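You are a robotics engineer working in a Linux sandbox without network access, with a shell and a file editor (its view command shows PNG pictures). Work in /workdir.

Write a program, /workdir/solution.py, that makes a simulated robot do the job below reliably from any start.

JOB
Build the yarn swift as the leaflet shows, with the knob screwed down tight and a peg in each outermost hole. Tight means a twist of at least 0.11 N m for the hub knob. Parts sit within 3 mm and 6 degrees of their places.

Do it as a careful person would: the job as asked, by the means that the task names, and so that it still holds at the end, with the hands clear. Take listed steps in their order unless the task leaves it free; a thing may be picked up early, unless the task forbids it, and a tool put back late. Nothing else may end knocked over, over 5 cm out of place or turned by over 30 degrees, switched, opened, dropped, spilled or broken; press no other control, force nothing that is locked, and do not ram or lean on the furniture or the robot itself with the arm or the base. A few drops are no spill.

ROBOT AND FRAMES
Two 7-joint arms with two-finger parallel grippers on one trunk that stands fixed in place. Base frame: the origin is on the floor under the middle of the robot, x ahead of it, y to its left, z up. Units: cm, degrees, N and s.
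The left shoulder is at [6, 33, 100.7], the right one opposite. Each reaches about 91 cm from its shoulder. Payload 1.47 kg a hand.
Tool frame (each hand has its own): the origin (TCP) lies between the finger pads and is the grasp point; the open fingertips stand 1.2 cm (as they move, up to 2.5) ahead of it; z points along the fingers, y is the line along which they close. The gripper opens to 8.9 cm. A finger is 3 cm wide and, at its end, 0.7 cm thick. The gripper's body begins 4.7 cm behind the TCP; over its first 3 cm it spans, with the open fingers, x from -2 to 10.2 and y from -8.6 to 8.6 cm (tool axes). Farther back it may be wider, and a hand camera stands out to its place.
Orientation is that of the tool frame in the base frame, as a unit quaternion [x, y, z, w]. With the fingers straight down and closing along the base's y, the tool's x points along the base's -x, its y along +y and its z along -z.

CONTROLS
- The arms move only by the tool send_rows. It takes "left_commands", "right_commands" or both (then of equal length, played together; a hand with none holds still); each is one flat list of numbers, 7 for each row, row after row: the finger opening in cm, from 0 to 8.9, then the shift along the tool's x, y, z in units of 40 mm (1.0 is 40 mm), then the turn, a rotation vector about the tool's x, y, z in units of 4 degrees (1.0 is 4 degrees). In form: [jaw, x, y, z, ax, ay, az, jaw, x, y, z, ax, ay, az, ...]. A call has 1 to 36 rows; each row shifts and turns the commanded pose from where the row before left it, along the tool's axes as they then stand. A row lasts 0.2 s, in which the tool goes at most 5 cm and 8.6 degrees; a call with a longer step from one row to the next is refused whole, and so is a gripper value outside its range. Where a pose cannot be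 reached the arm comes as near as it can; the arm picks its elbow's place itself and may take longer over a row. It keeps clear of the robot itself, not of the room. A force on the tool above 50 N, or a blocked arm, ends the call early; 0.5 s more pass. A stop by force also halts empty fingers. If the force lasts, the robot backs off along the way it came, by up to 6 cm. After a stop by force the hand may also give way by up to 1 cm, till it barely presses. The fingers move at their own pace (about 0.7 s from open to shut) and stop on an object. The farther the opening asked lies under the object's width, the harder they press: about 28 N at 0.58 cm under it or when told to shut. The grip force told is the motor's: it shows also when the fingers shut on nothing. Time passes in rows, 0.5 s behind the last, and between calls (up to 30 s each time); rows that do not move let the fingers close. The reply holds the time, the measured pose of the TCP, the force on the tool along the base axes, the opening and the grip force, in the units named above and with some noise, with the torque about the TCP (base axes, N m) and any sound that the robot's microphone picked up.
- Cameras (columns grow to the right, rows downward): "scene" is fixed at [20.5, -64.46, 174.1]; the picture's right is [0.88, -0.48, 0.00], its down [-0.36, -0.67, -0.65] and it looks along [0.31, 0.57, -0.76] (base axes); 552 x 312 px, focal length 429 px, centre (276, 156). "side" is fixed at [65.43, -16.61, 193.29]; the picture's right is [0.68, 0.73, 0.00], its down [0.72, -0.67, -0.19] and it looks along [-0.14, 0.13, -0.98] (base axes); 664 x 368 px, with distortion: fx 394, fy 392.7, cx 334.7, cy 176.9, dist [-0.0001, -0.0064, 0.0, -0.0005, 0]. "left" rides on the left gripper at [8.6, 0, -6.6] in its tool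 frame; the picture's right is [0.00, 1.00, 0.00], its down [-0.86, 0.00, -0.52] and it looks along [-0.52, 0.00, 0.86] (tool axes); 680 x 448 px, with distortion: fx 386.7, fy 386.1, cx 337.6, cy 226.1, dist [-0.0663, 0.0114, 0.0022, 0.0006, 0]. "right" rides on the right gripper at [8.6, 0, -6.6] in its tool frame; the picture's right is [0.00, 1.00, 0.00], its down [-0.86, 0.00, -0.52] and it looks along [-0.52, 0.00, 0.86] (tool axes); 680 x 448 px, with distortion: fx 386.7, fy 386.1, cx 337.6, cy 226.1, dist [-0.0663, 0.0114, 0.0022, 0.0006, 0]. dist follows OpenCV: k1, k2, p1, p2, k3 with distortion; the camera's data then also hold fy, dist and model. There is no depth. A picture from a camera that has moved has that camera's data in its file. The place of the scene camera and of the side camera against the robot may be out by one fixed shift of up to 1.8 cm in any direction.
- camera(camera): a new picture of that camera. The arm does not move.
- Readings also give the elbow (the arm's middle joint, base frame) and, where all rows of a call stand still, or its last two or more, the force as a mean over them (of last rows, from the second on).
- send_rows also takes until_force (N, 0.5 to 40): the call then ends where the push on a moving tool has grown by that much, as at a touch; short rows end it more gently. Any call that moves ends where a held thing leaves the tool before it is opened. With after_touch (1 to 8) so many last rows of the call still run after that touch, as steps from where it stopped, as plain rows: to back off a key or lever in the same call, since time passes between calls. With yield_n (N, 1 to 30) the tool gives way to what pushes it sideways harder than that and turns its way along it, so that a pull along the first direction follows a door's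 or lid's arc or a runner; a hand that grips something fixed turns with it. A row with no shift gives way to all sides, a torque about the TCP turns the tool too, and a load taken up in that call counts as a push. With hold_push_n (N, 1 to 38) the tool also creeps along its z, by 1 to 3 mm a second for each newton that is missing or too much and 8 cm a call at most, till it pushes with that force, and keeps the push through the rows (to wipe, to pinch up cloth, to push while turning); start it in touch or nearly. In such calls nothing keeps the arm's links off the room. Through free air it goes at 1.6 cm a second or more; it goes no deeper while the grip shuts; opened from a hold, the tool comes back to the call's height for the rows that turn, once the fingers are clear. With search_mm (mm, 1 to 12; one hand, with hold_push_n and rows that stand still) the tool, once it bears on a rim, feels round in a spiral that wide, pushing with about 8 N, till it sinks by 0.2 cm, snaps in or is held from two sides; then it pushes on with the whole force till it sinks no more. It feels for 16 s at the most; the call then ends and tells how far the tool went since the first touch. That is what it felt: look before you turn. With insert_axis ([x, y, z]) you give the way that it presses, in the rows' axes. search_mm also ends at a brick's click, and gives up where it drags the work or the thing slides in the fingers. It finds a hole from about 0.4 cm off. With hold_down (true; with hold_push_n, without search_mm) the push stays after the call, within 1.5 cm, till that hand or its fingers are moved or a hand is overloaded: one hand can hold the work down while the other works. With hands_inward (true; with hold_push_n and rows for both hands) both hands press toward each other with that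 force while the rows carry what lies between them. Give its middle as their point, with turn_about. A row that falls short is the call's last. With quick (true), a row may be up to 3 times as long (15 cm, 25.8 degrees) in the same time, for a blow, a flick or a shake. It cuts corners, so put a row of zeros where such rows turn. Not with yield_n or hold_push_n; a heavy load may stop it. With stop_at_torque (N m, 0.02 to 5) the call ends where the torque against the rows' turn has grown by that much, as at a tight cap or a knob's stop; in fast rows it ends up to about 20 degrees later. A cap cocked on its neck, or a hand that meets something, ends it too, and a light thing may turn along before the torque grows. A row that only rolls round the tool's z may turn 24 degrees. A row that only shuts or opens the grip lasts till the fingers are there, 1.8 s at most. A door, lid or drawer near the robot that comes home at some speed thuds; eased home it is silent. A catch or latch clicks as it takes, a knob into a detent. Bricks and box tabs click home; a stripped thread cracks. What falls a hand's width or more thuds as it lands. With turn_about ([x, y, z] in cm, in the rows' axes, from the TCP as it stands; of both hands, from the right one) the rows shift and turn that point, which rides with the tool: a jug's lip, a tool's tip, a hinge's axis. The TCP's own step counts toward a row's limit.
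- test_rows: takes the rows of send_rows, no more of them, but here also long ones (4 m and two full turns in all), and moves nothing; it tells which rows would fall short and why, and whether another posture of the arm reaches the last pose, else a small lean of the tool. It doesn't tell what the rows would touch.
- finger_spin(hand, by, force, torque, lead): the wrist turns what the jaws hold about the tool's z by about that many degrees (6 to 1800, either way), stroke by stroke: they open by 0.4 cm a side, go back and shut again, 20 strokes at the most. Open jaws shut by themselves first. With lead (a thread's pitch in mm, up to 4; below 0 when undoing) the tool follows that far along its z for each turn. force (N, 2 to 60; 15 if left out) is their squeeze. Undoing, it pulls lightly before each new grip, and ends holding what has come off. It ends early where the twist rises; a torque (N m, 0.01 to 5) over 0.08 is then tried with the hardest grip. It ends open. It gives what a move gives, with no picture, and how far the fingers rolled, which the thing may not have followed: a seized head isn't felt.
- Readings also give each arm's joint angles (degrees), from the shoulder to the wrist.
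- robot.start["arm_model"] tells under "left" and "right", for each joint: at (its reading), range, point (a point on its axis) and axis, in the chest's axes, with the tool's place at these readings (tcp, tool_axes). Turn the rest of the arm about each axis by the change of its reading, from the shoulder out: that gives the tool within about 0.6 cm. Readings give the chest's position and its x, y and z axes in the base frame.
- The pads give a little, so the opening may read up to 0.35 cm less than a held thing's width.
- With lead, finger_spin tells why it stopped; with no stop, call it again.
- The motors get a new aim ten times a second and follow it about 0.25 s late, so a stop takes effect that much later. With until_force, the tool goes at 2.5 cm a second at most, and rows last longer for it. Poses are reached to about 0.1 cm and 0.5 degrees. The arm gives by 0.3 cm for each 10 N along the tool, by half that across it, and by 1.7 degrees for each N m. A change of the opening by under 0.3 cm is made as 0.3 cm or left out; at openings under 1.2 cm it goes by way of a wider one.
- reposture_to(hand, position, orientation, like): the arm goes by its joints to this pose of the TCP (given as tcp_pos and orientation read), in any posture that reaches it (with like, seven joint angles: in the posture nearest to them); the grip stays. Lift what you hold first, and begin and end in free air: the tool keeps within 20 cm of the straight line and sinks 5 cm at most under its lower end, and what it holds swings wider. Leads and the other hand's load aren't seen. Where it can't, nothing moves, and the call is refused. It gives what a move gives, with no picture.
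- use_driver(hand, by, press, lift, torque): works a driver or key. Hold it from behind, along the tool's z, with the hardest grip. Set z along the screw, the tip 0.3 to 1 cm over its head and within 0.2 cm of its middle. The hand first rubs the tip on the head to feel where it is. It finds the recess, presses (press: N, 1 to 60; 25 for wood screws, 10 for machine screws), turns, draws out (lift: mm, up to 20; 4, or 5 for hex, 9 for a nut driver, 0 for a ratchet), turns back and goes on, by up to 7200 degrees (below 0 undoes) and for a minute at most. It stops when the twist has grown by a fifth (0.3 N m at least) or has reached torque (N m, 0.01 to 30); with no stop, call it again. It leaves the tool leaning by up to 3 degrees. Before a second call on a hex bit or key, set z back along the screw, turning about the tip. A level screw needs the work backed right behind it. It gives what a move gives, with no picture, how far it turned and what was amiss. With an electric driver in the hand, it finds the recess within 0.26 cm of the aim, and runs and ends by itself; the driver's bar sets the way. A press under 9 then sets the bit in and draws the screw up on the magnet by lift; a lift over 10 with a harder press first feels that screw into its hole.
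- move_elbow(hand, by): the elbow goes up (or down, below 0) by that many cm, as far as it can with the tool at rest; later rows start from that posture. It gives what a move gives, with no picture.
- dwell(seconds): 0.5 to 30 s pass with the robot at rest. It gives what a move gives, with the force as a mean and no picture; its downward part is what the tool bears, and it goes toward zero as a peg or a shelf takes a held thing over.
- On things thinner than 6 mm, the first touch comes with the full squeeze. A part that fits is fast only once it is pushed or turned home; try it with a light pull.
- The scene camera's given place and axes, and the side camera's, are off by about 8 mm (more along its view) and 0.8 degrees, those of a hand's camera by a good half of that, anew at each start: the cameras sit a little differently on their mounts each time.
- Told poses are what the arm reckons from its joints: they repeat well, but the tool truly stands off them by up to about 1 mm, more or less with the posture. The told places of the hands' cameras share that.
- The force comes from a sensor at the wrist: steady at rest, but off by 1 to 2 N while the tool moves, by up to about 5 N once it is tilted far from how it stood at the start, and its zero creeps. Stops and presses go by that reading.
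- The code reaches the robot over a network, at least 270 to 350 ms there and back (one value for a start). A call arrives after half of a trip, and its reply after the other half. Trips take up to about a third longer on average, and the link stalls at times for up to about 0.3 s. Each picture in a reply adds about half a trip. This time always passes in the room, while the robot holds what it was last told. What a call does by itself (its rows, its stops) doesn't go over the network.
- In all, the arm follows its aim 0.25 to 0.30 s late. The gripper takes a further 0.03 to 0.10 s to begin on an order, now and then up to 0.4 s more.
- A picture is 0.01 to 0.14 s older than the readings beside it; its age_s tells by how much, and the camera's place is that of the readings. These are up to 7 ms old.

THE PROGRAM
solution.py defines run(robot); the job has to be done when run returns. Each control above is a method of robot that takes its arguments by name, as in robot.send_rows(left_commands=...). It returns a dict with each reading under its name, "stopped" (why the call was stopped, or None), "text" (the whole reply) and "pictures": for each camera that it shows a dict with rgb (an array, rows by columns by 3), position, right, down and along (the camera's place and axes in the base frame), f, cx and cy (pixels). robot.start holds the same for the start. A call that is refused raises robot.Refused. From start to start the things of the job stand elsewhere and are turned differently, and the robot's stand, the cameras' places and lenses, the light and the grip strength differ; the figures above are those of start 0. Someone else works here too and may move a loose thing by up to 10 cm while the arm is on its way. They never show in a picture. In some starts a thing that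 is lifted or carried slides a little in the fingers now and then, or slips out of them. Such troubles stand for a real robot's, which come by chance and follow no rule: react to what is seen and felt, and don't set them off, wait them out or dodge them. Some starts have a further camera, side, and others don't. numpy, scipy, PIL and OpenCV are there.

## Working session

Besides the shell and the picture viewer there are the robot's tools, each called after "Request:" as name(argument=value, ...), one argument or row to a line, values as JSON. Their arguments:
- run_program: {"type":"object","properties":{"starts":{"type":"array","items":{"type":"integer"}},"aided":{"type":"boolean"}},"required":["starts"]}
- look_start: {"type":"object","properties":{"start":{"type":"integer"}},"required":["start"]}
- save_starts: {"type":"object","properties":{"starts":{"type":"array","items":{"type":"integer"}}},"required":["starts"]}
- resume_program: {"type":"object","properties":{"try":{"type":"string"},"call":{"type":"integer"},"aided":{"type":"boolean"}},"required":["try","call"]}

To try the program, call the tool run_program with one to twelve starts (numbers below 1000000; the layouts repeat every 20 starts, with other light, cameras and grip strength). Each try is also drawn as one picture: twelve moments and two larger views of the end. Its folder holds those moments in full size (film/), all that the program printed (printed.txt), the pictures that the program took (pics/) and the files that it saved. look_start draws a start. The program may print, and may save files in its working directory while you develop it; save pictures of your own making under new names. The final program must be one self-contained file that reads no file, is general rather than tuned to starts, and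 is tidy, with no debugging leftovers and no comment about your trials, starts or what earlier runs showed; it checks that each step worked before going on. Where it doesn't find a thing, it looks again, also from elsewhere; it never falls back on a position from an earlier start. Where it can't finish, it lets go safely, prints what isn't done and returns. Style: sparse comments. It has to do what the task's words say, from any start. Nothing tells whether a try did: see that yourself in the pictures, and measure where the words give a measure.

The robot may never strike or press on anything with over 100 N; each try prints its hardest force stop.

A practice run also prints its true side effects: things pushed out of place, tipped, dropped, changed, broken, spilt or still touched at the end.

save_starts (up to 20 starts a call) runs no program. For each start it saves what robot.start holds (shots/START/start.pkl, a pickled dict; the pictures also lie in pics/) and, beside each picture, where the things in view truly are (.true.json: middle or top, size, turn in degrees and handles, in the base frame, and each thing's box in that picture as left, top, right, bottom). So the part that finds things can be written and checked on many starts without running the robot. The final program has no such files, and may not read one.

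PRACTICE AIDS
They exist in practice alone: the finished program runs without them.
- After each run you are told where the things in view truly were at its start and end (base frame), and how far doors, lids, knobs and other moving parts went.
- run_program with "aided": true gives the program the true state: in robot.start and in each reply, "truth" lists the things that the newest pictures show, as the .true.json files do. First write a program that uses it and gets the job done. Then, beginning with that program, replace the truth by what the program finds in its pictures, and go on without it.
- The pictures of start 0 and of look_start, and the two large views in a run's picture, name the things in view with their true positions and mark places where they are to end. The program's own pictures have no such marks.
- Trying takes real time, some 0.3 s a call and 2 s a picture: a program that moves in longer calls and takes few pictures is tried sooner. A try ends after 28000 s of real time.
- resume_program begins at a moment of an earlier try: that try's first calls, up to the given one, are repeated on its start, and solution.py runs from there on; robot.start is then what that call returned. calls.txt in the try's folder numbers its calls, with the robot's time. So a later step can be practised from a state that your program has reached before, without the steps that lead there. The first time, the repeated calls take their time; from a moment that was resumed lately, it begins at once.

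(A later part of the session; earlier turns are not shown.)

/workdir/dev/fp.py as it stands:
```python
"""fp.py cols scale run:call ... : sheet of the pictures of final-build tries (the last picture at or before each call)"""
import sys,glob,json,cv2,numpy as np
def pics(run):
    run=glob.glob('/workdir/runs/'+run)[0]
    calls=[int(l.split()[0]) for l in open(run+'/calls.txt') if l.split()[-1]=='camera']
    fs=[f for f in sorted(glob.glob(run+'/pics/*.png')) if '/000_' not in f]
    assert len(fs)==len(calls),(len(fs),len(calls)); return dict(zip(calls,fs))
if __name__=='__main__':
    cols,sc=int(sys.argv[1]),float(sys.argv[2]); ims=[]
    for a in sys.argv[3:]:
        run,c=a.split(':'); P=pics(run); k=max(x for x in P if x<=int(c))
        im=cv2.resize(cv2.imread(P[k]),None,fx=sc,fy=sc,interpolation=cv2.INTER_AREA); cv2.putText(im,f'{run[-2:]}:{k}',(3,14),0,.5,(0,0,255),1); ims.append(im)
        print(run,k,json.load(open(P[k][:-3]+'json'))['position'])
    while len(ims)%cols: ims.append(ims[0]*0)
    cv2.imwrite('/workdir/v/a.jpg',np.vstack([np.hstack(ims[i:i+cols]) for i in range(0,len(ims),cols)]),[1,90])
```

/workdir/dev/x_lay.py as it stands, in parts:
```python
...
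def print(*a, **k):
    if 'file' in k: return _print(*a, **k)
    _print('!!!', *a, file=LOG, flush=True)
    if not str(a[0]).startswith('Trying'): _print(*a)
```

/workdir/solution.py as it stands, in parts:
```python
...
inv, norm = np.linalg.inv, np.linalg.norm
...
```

Request:
run_program(
  starts=[123,128,129,131,132,134,136,137,138,139,142,147],
)

```text
start 123: the program ran to its end; ended at 764 s after 306 calls; force stops 0; side effects: none; picture: runs/057_start123/film.png
truly, at the start (base frame, cm): swift foot middle [47.7, 14.0, 79.5], turned 9.0 degrees; hub spacer middle [28.3, 19.2, 76.4], turned 84.0 degrees; slip washer middle [31.9, -20.4, 76.3], turned 91.0 degrees; swift arm middle [41.2, 37.8, 76.2], turned -179.0 degrees; swift arm middle [41.1, 45.8, 76.2], turned -179.0 degrees; skein peg middle [41.3, -12.2, 80.1], turned 91.0 degrees; skein peg middle [49.3, -12.1, 80.1], turned 91.0 degrees; skein peg middle [41.4, -20.2, 80.1], turned 91.0 degrees; skein peg middle [49.4, -20.1, 80.1], turned 91.0 degrees; hub knob middle [23.3, -4.3, 76.5], turned 74.0 degrees; yarn swift leaflet middle [74.8, 5.8, 87.3], turned -92.0 degrees; swift project board middle [41.0, 12.8, 75.4], turned -89.0 degrees
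truly, at the end (base frame, cm): swift foot middle [38.9, 10.1, 79.5], turned -10.0 degrees; hub spacer middle [38.9, 10.1, 79.0], turned 59.0 degrees; slip washer middle [38.9, 10.1, 80.3], turned 127.0 degrees; swift arm middle [39.0, 10.1, 81.4], turned 124.0 degrees; swift arm middle [39.0, 10.1, 81.4], turned 35.0 degrees; skein peg middle [26.3, 1.2, 85.5], turned -20.0 degrees; skein peg middle [47.6, -2.8, 85.5], turned 90.0 degrees; skein peg middle [51.7, 19.0, 85.5], turned 116.0 degrees; skein peg middle [30.4, 23.0, 85.5], turned 129.0 degrees; hub knob middle [38.9, 10.1, 83.7], turned 98.0 degrees
The yarn swift is built.

start 128: the program ran to its end; ended at 822 s after 324 calls; force stops 0; side effects: none; picture: runs/057_start128/film.png
truly, at the start (base frame, cm): swift foot middle [45.5, 17.7, 79.5], turned -118.0 degrees; hub spacer middle [53.1, -5.2, 76.4], turned -86.0 degrees; slip washer middle [46.4, -21.1, 76.3], turned 89.0 degrees; swift arm middle [63.3, 37.0, 76.2], turned 2.0 degrees; swift arm middle [57.1, 44.8, 76.2], turned 179.0 degrees; skein peg middle [56.0, -13.2, 80.1], turned 89.0 degrees; skein peg middle [64.0, -13.3, 80.1], turned 89.0 degrees; skein peg middle [55.9, -21.2, 80.1], turned 89.0 degrees; skein peg middle [63.9, -21.3, 80.1], turned 89.0 degrees; hub knob middle [59.0, -27.9, 76.5], turned -126.0 degrees; swift project board middle [56.2, 11.8, 75.4], turned -91.0 degrees
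truly, at the end (base frame, cm): swift foot middle [46.6, 6.2, 79.5], turned -145.0 degrees; hub spacer middle [46.7, 6.2, 79.0], turned -84.0 degrees; slip washer middle [46.7, 6.2, 80.3], turned 6.0 degrees; swift arm middle [46.5, 6.2, 81.4], turned 154.0 degrees; swift arm middle [46.5, 6.2, 81.4], turned -114.0 degrees; skein peg middle [32.5, 12.9, 85.5], turned -57.0 degrees; skein peg middle [52.9, 20.3, 85.5], turned -165.0 degrees; skein peg middle [40.2, -8.0, 85.5], turned 23.0 degrees; skein peg middle [60.5, -0.5, 85.5], turned 118.0 degrees; hub knob middle [46.6, 6.2, 83.7], turned -94.0 degrees
The yarn swift is built.

start 129: the program ran to its end; ended at 835 s after 325 calls; force stops 0; side effects: none; picture: runs/057_start129/film.png
truly, at the start (base frame, cm): swift foot middle [42.7, 26.8, 79.5], turned 126.0 degrees; hub spacer middle [33.4, 11.4, 76.4], turned -72.0 degrees; slip washer middle [32.0, -17.0, 76.3], turned 90.0 degrees; swift arm middle [42.0, 41.0, 76.2], turned 180.0 degrees; swift arm middle [42.0, 49.0, 76.2], turned -180.0 degrees; skein peg middle [41.5, -9.0, 80.1], turned 90.0 degrees; skein peg middle [49.5, -9.0, 80.1], turned 90.0 degrees; skein peg middle [41.5, -17.0, 80.1], turned 90.0 degrees; skein peg middle [49.5, -17.0, 80.1], turned 90.0 degrees; hub knob middle [55.4, -19.0, 76.5], turned -84.0 degrees; swift project board middle [41.5, 16.0, 75.4], turned -90.0 degrees; yarn swift leaflet middle [76.3, 10.3, 87.3], turned -91.0 degrees
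truly, at the end (base frame, cm): swift foot middle [44.5, 11.1, 79.5], turned 104.0 degrees; hub spacer middle [44.4, 11.1, 79.0], turned -100.0 degrees; slip washer middle [44.5, 11.1, 80.3], turned 147.0 degrees; swift arm middle [44.5, 11.1, 81.4], turned 134.0 degrees; swift arm middle [44.5, 11.1, 81.4], turned -136.0 degrees; skein peg middle [33.4, 0.3, 85.5], turned -167.0 degrees; skein peg middle [33.8, 22.3, 85.5], turned 108.0 degrees; skein peg middle [55.2, -0.1, 85.5], turned -147.0 degrees; skein peg middle [55.7, 21.8, 85.5], turned 108.0 degrees; hub knob middle [44.5, 11.1, 83.7], turned -51.0 degrees
Trying to put on the spacer: the spacer is not where it was
The yarn swift is built.

start 131: the program ran to its end; ended at 768 s after 317 calls; force stops 0; side effects: none; picture: runs/057_start131/film.png
truly, at the start (base frame, cm): swift foot middle [32.3, 28.8, 79.5], turned 169.0 degrees; hub spacer middle [30.2, -4.1, 76.4], turned 63.0 degrees; slip washer middle [31.7, -18.5, 76.3], turned 90.0 degrees; swift arm middle [41.5, 39.6, 76.2], turned -180.0 degrees; swift arm middle [41.5, 47.6, 76.2], turned -180.0 degrees; skein peg middle [41.2, -10.4, 80.1], turned 90.0 degrees; skein peg middle [49.2, -10.4, 80.1], turned 90.0 degrees; skein peg middle [41.2, -18.4, 80.1], turned 90.0 degrees; skein peg middle [49.2, -18.4, 80.1], turned 90.0 degrees; hub knob middle [47.0, -27.5, 76.5], turned 61.0 degrees; swift project board middle [41.1, 14.6, 75.4], turned -90.0 degrees; yarn swift leaflet middle [74.3, 17.0, 87.3], turned -96.0 degrees
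truly, at the end (base frame, cm): swift foot middle [33.8, 12.5, 79.5], turned 134.0 degrees; hub spacer middle [33.8, 12.5, 79.0], turned 98.0 degrees; slip washer middle [33.8, 12.5, 80.3], turned 127.0 degrees; swift arm middle [33.8, 12.6, 81.4], turned 112.0 degrees; swift arm middle [33.8, 12.6, 81.4], turned -157.0 degrees; skein peg middle [39.6, -1.8, 85.5], turned 97.0 degrees; skein peg middle [48.1, 18.5, 85.5], turned 92.0 degrees; skein peg middle [19.5, 6.6, 85.5], turned -23.0 degrees; skein peg middle [28.0, 26.9, 85.5], turned 132.0 degrees; hub knob middle [33.8, 12.5, 83.7], turned 108.0 degrees
The yarn swift is built.

start 132: the program ran to its end; ended at 820 s after 338 calls; force stops 0; side effects: none; picture: runs/057_start132/film.png
truly, at the start (base frame, cm): swift foot middle [55.1, 7.3, 79.5], turned 105.0 degrees; hub spacer middle [42.0, -8.8, 76.4], turned 45.0 degrees; slip washer middle [46.8, -37.8, 76.3], turned 90.0 degrees; swift arm middle [57.2, 20.2, 76.2], turned 180.0 degrees; swift arm middle [57.2, 28.2, 76.2], turned 180.0 degrees; skein peg middle [56.4, -29.8, 80.1], turned 90.0 degrees; skein peg middle [64.4, -29.9, 80.1], turned 90.0 degrees; skein peg middle [56.3, -37.8, 80.1], turned 90.0 degrees; skein peg middle [64.3, -37.9, 80.1], turned 90.0 degrees; hub knob middle [38.4, -31.3, 76.5], turned 63.0 degrees; swift project board middle [56.5, -4.8, 75.4], turned -90.0 degrees
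truly, at the end (base frame, cm): swift foot middle [47.8, 3.6, 79.5], turned 91.0 degrees; hub spacer middle [47.8, 3.6, 79.0], turned 38.0 degrees; slip washer middle [47.8, 3.6, 80.3], turned -180.0 degrees; swift arm middle [47.7, 3.5, 81.4], turned 99.0 degrees; swift arm middle [47.7, 3.5, 81.4], turned 8.0 degrees; skein peg middle [50.2, -11.8, 85.5], turned 63.0 degrees; skein peg middle [32.4, 1.4, 85.5], turned -23.0 degrees; skein peg middle [63.1, 5.6, 85.5], turned 165.0 degrees; skein peg middle [45.3, 18.8, 85.5], turned 78.0 degrees; hub knob middle [47.8, 3.6, 83.7], turned 104.0 degrees
The yarn swift is built.

start 134: the program ran to its end; ended at 770 s after 301 calls; force stops 0; side effects: none; picture: runs/057_start134/film.png
truly, at the start (base frame, cm): swift foot middle [51.5, 24.6, 79.5], turned -139.0 degrees; hub spacer middle [30.7, 26.5, 76.4], turned 122.0 degrees; slip washer middle [32.1, -16.3, 76.3], turned 90.0 degrees; swift arm middle [42.1, 41.7, 76.2], turned 180.0 degrees; swift arm middle [42.1, 49.7, 76.2], turned 180.0 degrees; skein peg middle [41.6, -8.3, 80.1], turned 90.0 degrees; skein peg middle [49.6, -8.3, 80.1], turned 90.0 degrees; skein peg middle [41.6, -16.3, 80.1], turned 90.0 degrees; skein peg middle [49.6, -16.3, 80.1], turned 90.0 degrees; hub knob middle [32.0, 6.5, 76.5], turned 27.0 degrees; swift project board middle [41.6, 16.7, 75.4], turned -90.0 degrees; yarn swift leaflet middle [75.4, 7.6, 87.3], turned -80.0 degrees
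truly, at the end (base frame, cm): swift foot middle [42.5, 12.1, 79.5], turned -160.0 degrees; hub spacer middle [42.6, 12.1, 79.0], turned 103.0 degrees; slip washer middle [42.5, 12.1, 80.3], turned 148.0 degrees; swift arm middle [42.5, 12.1, 81.4], turned 146.0 degrees; swift arm middle [42.5, 12.1, 81.4], turned 58.0 degrees; skein peg middle [34.2, -1.0, 85.5], turned -2.0 degrees; skein peg middle [50.7, 25.2, 85.5], turned 128.0 degrees; skein peg middle [29.6, 20.7, 85.5], turned 11.0 degrees; skein peg middle [55.3, 3.4, 85.5], turned 102.0 degrees; hub knob middle [42.5, 12.1, 83.7], turned -10.0 degrees
The yarn swift is built.

start 136: the program ran to its end; ended at 853 s after 361 calls; force stops 0; side effects: none; picture: runs/057_start136/film.png
truly, at the start (base frame, cm): swift foot middle [52.2, 14.3, 79.5], turned -133.0 degrees; hub spacer middle [39.9, -30.8, 76.4], turned -120.0 degrees; slip washer middle [41.3, -21.6, 76.3], turned 89.0 degrees; swift arm middle [52.0, 36.3, 76.2], turned 179.0 degrees; swift arm middle [52.1, 44.3, 76.2], turned 179.0 degrees; skein peg middle [50.9, -13.7, 80.1], turned 89.0 degrees; skein peg middle [58.9, -13.8, 80.1], turned 89.0 degrees; skein peg middle [50.8, -21.7, 80.1], turned 89.0 degrees; skein peg middle [58.8, -21.8, 80.1], turned 89.0 degrees; hub knob middle [60.8, -8.1, 76.5], turned -117.0 degrees; swift project board middle [51.2, 11.3, 75.4], turned -91.0 degrees
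truly, at the end (base frame, cm): swift foot middle [44.1, 6.9, 79.5], turned -144.0 degrees; hub spacer middle [44.1, 6.9, 79.0], turned -84.0 degrees; slip washer middle [44.1, 6.9, 80.3], turned 51.0 degrees; swift arm middle [44.0, 6.9, 81.4], turned 71.0 degrees; swift arm middle [44.0, 6.9, 81.4], turned -21.0 degrees; skein peg middle [38.9, -7.8, 85.5], turned 25.0 degrees; skein peg middle [29.5, 12.3, 85.5], turned -63.0 degrees; skein peg middle [49.1, 21.6, 85.5], turned 30.0 degrees; skein peg middle [58.5, 1.4, 85.5], turned 119.0 degrees; hub knob middle [44.1, 6.9, 83.7], turned -97.0 degrees
The yarn swift is built.

start 137: the program ran to its end; ended at 858 s after 348 calls; force stops 0; side effects: none; picture: runs/057_start137/film.png
truly, at the start (base frame, cm): swift foot middle [49.0, -7.0, 79.5], turned 159.0 degrees; hub spacer middle [56.0, -42.0, 76.4], turned 65.0 degrees; slip washer middle [37.2, -33.3, 76.3], turned 90.0 degrees; swift arm middle [45.5, 22.6, 76.2], turned 167.0 degrees; swift arm middle [47.0, 32.7, 76.2], turned -180.0 degrees; skein peg middle [46.7, -25.3, 80.1], turned 90.0 degrees; skein peg middle [54.7, -25.3, 80.1], turned 90.0 degrees; skein peg middle [46.7, -33.3, 80.1], turned 90.0 degrees; skein peg middle [54.7, -33.3, 80.1], turned 90.0 degrees; hub knob middle [62.5, -12.3, 76.5], turned 63.0 degrees; swift project board middle [46.6, -0.3, 75.4], turned -90.0 degrees
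truly, at the end (base frame, cm): swift foot middle [48.3, -1.9, 79.5], turned 160.0 degrees; hub spacer middle [48.3, -1.9, 79.0], turned 93.0 degrees; slip washer middle [48.3, -1.9, 80.3], turned -166.0 degrees; swift arm middle [48.2, -2.0, 81.4], turned 168.0 degrees; swift arm middle [48.2, -2.0, 81.4], turned -100.0 degrees; skein peg middle [33.0, 1.1, 85.5], turned 168.0 degrees; skein peg middle [63.4, -5.1, 85.5], turned 173.0 degrees; skein peg middle [45.5, -17.2, 85.5], turned -88.0 degrees; skein peg middle [50.9, 13.3, 85.5], turned 55.0 degrees; hub knob middle [48.3, -1.9, 83.7], turned 35.0 degrees
Trying to stand the foot: the foot is not where it was
Trying to put on the spacer: the spacer slipped out of the fingers
The yarn swift is built.

start 138: the program ran to its end; ended at 815 s after 334 calls; force stops 0; side effects: none; picture: runs/057_start138/film.png
truly, at the start (base frame, cm): swift foot middle [58.4, 10.8, 79.5], turned -180.0 degrees; hub spacer middle [40.1, -9.8, 76.4], turned 103.0 degrees; slip washer middle [35.9, -19.2, 76.3], turned 90.0 degrees; swift arm middle [44.5, 28.9, 76.2], turned -161.0 degrees; swift arm middle [46.4, 46.7, 76.2], turned 180.0 degrees; skein peg middle [45.5, -11.3, 80.1], turned 90.0 degrees; skein peg middle [53.5, -11.4, 80.1], turned 90.0 degrees; skein peg middle [45.4, -19.3, 80.1], turned 90.0 degrees; skein peg middle [53.4, -19.4, 80.1], turned 90.0 degrees; hub knob middle [62.4, 0.7, 76.5], turned 10.0 degrees; swift project board middle [45.7, 13.7, 75.4], turned -90.0 degrees; yarn swift leaflet middle [80.8, 14.8, 87.3], turned -89.0 degrees
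truly, at the end (base frame, cm): swift foot middle [37.8, 9.1, 79.5], turned 155.0 degrees; hub spacer middle [37.8, 9.1, 79.0], turned 82.0 degrees; slip washer middle [37.8, 9.1, 80.3], turned 128.0 degrees; swift arm middle [37.9, 9.1, 81.4], turned 107.0 degrees; swift arm middle [37.9, 9.1, 81.4], turned 18.0 degrees; skein peg middle [42.4, -5.8, 85.5], turned 48.0 degrees; skein peg middle [23.1, 4.3, 85.5], turned -32.0 degrees; skein peg middle [52.6, 13.9, 85.5], turned 96.0 degrees; skein peg middle [33.3, 23.9, 85.5], turned 131.0 degrees; hub knob middle [37.8, 9.1, 83.7], turned -10.0 degrees
Trying to put on the arm with the notch down: the fingers did not close on the arm with the notch down
The yarn swift is built.

start 139: the program ran to its end; ended at 757 s after 305 calls; force stops 0; side effects: none; picture: runs/057_start139/film.png
truly, at the start (base frame, cm): swift foot middle [48.7, 11.3, 79.5], turned -34.0 degrees; hub spacer middle [59.7, -32.5, 76.4], turned 4.0 degrees; slip washer middle [41.8, -25.7, 76.3], turned 91.0 degrees; swift arm middle [52.5, 28.3, 76.2], turned -16.0 degrees; swift arm middle [50.8, 40.4, 76.2], turned -179.0 degrees; skein peg middle [51.2, -17.6, 80.1], turned 91.0 degrees; skein peg middle [59.2, -17.5, 80.1], turned 91.0 degrees; skein peg middle [51.3, -25.6, 80.1], turned 91.0 degrees; skein peg middle [59.3, -25.5, 80.1], turned 91.0 degrees; hub knob middle [34.2, -9.8, 76.5], turned -161.0 degrees; swift project board middle [50.8, 7.4, 75.4], turned -89.0 degrees
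truly, at the end (base frame, cm): swift foot middle [44.1, 4.7, 79.5], turned -46.0 degrees; hub spacer middle [44.2, 4.7, 79.0], turned 47.0 degrees; slip washer middle [44.1, 4.7, 80.3], turned 64.0 degrees; swift arm middle [44.2, 4.7, 81.4], turned -162.0 degrees; swift arm middle [44.2, 4.7, 81.4], turned 107.0 degrees; skein peg middle [29.5, -0.1, 85.5], turned -26.0 degrees; skein peg middle [59.0, 9.4, 85.5], turned 21.0 degrees; skein peg middle [48.6, -10.2, 85.5], turned 53.0 degrees; skein peg middle [39.8, 19.5, 85.5], turned 71.0 degrees; hub knob middle [44.1, 4.7, 83.7], turned -140.0 degrees
The yarn swift is built.

start 142: the program ran to its end; ended at 757 s after 310 calls; force stops 0; side effects: none; picture: runs/057_start142/film.png
truly, at the start (base frame, cm): swift foot middle [34.2, 3.3, 79.5], turned -32.0 degrees; hub spacer middle [54.2, 2.7, 76.4], turned -136.0 degrees; slip washer middle [35.8, -30.3, 76.3], turned 90.0 degrees; swift arm middle [46.2, 17.8, 76.2], turned 175.0 degrees; swift arm middle [45.4, 35.8, 76.2], turned -180.0 degrees; skein peg middle [45.2, -22.2, 80.1], turned 90.0 degrees; skein peg middle [53.2, -22.1, 80.1], turned 90.0 degrees; skein peg middle [45.3, -30.2, 80.1], turned 90.0 degrees; skein peg middle [53.3, -30.1, 80.1], turned 90.0 degrees; hub knob middle [36.2, -15.6, 76.5], turned -53.0 degrees; swift project board middle [45.1, 2.8, 75.4], turned -90.0 degrees; yarn swift leaflet middle [81.0, -2.5, 87.3], turned -88.0 degrees
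truly, at the end (base frame, cm): swift foot middle [38.1, 4.1, 79.5], turned -37.0 degrees; hub spacer middle [38.0, 4.2, 79.0], turned -115.0 degrees; slip washer middle [38.0, 4.1, 80.3], turned 69.0 degrees; swift arm middle [38.1, 4.1, 81.4], turned 114.0 degrees; swift arm middle [38.1, 4.1, 81.4], turned 25.0 degrees; skein peg middle [44.5, -10.1, 85.5], turned 95.0 degrees; skein peg middle [52.1, 10.7, 85.5], turned 6.0 degrees; skein peg middle [24.1, -2.6, 85.5], turned -4.0 degrees; skein peg middle [31.7, 18.3, 85.5], turned 138.0 degrees; hub knob middle [38.1, 4.1, 83.7], turned -30.0 degrees
The yarn swift is built.

start 147: the program ran to its end; ended at 806 s after 324 calls; force stops 0; side effects: none; picture: runs/057_start147/film.png
truly, at the start (base frame, cm): swift foot middle [58.0, -0.6, 79.5], turned -9.0 degrees; hub spacer middle [38.1, 20.5, 76.4], turned 167.0 degrees; slip washer middle [41.7, -19.5, 76.3], turned 91.0 degrees; swift arm middle [49.2, 30.4, 76.2], turned -14.0 degrees; swift arm middle [50.8, 46.6, 76.2], turned -179.0 degrees; skein peg middle [51.1, -11.4, 80.1], turned 91.0 degrees; skein peg middle [59.1, -11.3, 80.1], turned 91.0 degrees; skein peg middle [51.2, -19.4, 80.1], turned 91.0 degrees; skein peg middle [59.2, -19.3, 80.1], turned 91.0 degrees; hub knob middle [54.2, -23.8, 76.5], turned 149.0 degrees; swift project board middle [50.8, 13.6, 75.4], turned -89.0 degrees
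truly, at the end (base frame, cm): swift foot middle [43.0, 7.9, 79.5], turned -2.0 degrees; hub spacer middle [43.0, 7.9, 79.0], turned 159.0 degrees; slip washer middle [43.0, 7.9, 80.3], turned 24.0 degrees; swift arm middle [42.9, 7.9, 81.4], turned 159.0 degrees; swift arm middle [42.9, 7.9, 81.4], turned 70.0 degrees; skein peg middle [28.4, 13.5, 85.5], turned -45.0 degrees; skein peg middle [48.3, 22.4, 85.5], turned -169.0 degrees; skein peg middle [37.5, -6.7, 85.5], turned 32.0 degrees; skein peg middle [57.4, 2.3, 85.5], turned 120.0 degrees; hub knob middle [43.0, 7.9, 83.7], turned -169.0 degrees
The yarn swift is built.
```

```bash
cd /workdir; cmp solution.py old/final_v8.py && echo "solution = v8"
python - <<'E'
import numpy as np
R={123:((38.9,10.1),(39.0,10.1),124,35,[(26.3,1.2),(47.6,-2.8),(51.7,19.0),(30.4,23.0)]),
128:((46.6,6.2),(46.5,6.2),154,-114,[(32.5,12.9),(52.9,20.3),(40.2,-8.0),(60.5,-0.5)]),
129:((44.5,11.1),(44.5,11.1),134,-136,[(33.4,0.3),(33.8,22.3),(55.2,-0.1),(55.7,21.8)]),
131:((33.8,12.5),(33.8,12.6),112,-157,[(39.6,-1.8),(48.1,18.5),(19.5,6.6),(28.0,26.9)]),
132:((47.8,3.6),(47.7,3.5),99,8,[(50.2,-11.8),(32.4,1.4),(63.1,5.6),(45.3,18.8)]),
134:((42.5,12.1),(42.5,12.1),146,58,[(34.2,-1.0),(50.7,25.2),(29.6,20.7),(55.3,3.4)]),
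136:((44.1,6.9),(44.0,6.9),71,-21,[(38.9,-7.8),(29.5,12.3),(49.1,21.6),(58.5,1.4)]),
137:((48.3,-1.9),(48.2,-2.0),168,-100,[(33.0,1.1),(63.4,-5.1),(45.5,-17.2),(50.9,13.3)]),
138:((37.8,9.1),(37.9,9.1),107,18,[(42.4,-5.8),(23.1,4.3),(52.6,13.9),(33.3,23.9)]),
139:((44.1,4.7),(44.2,4.7),-162,107,[(29.5,-0.1),(59.0,9.4),(48.6,-10.2),(39.8,19.5)]),
142:((38.1,4.1),(38.1,4.1),114,25,[(44.5,-10.1),(52.1,10.7),(24.1,-2.6),(31.7,18.3)]),
147:((43.0,7.9),(42.9,7.9),159,70,[(28.4,13.5),(48.3,22.4),(37.5,-6.7),(57.4,2.3)])}
for s,(f,c,a,b,P) in R.items():
    H=np.array([np.add(c,15.5*np.array([np.cos(t),np.sin(t)])) for t in np.radians([a,a+180,b,b+180])])
    d=np.linalg.norm(np.array(P)[:,None]-H,axis=2)
    print(s,'off post %.2f'%np.linalg.norm(np.subtract(f,c)),'cross',(a-b)%180,'worst peg %.2f'%d.min(1).max(),len(set(d.argmin(1))))
E
grep -nE "open\(|pickle|truth|import (os|sys|time)|print\(" solution.py
python dev/fp.py 4 0.55 $(for s in 123 128 129 131 132 134 136 137 138 139 142 147; do echo 057_start$s:999; done) >/dev/null
```

```text
solution = v8
123 off post 0.10 cross 89 worst peg 0.08 4
128 off post 0.10 cross 88 worst peg 0.12 4
129 off post 0.00 cross 90 worst peg 0.08 4
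131 off post 0.10 cross 89 worst peg 0.16 4
132 off post 0.14 cross 91 worst peg 0.08 4
134 off post 0.00 cross 88 worst peg 0.10 4
136 off post 0.10 cross 92 worst peg 0.16 4
137 off post 0.14 cross 88 worst peg 0.13 4
138 off post 0.10 cross 89 worst peg 0.08 4
139 off post 0.10 cross 91 worst peg 0.15 4
142 off post 0.00 cross 89 worst peg 0.16 4
147 off post 0.10 cross 89 worst peg 0.12 4
1383:                print(f'Trying to {name}: {why}')
1396:                print(f'Trying to withdraw: {why}')
1397:        print('Not done: ' + ', '.join(name for name, _, _ in steps) if steps else 'The yarn swift is built.')
```

View /workdir/v/a.jpg

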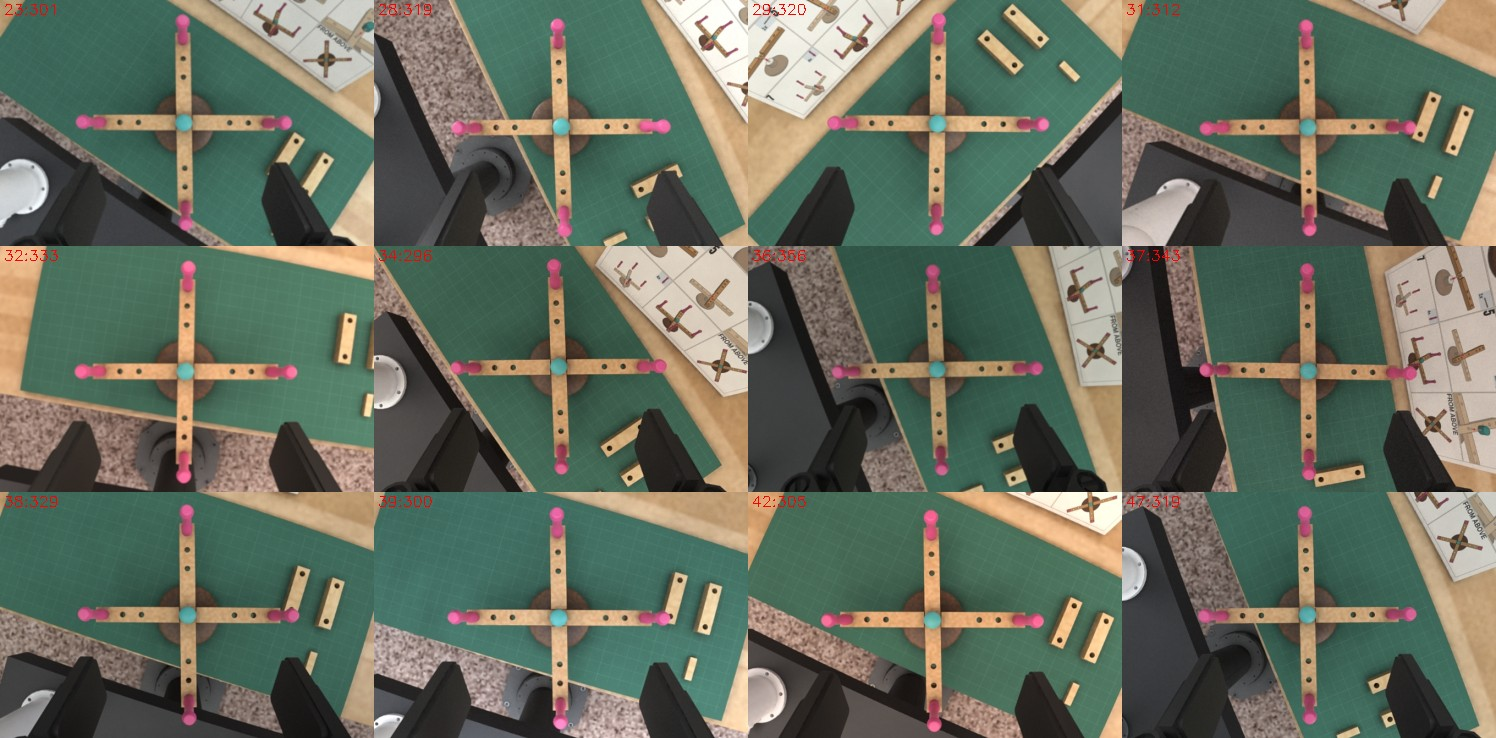

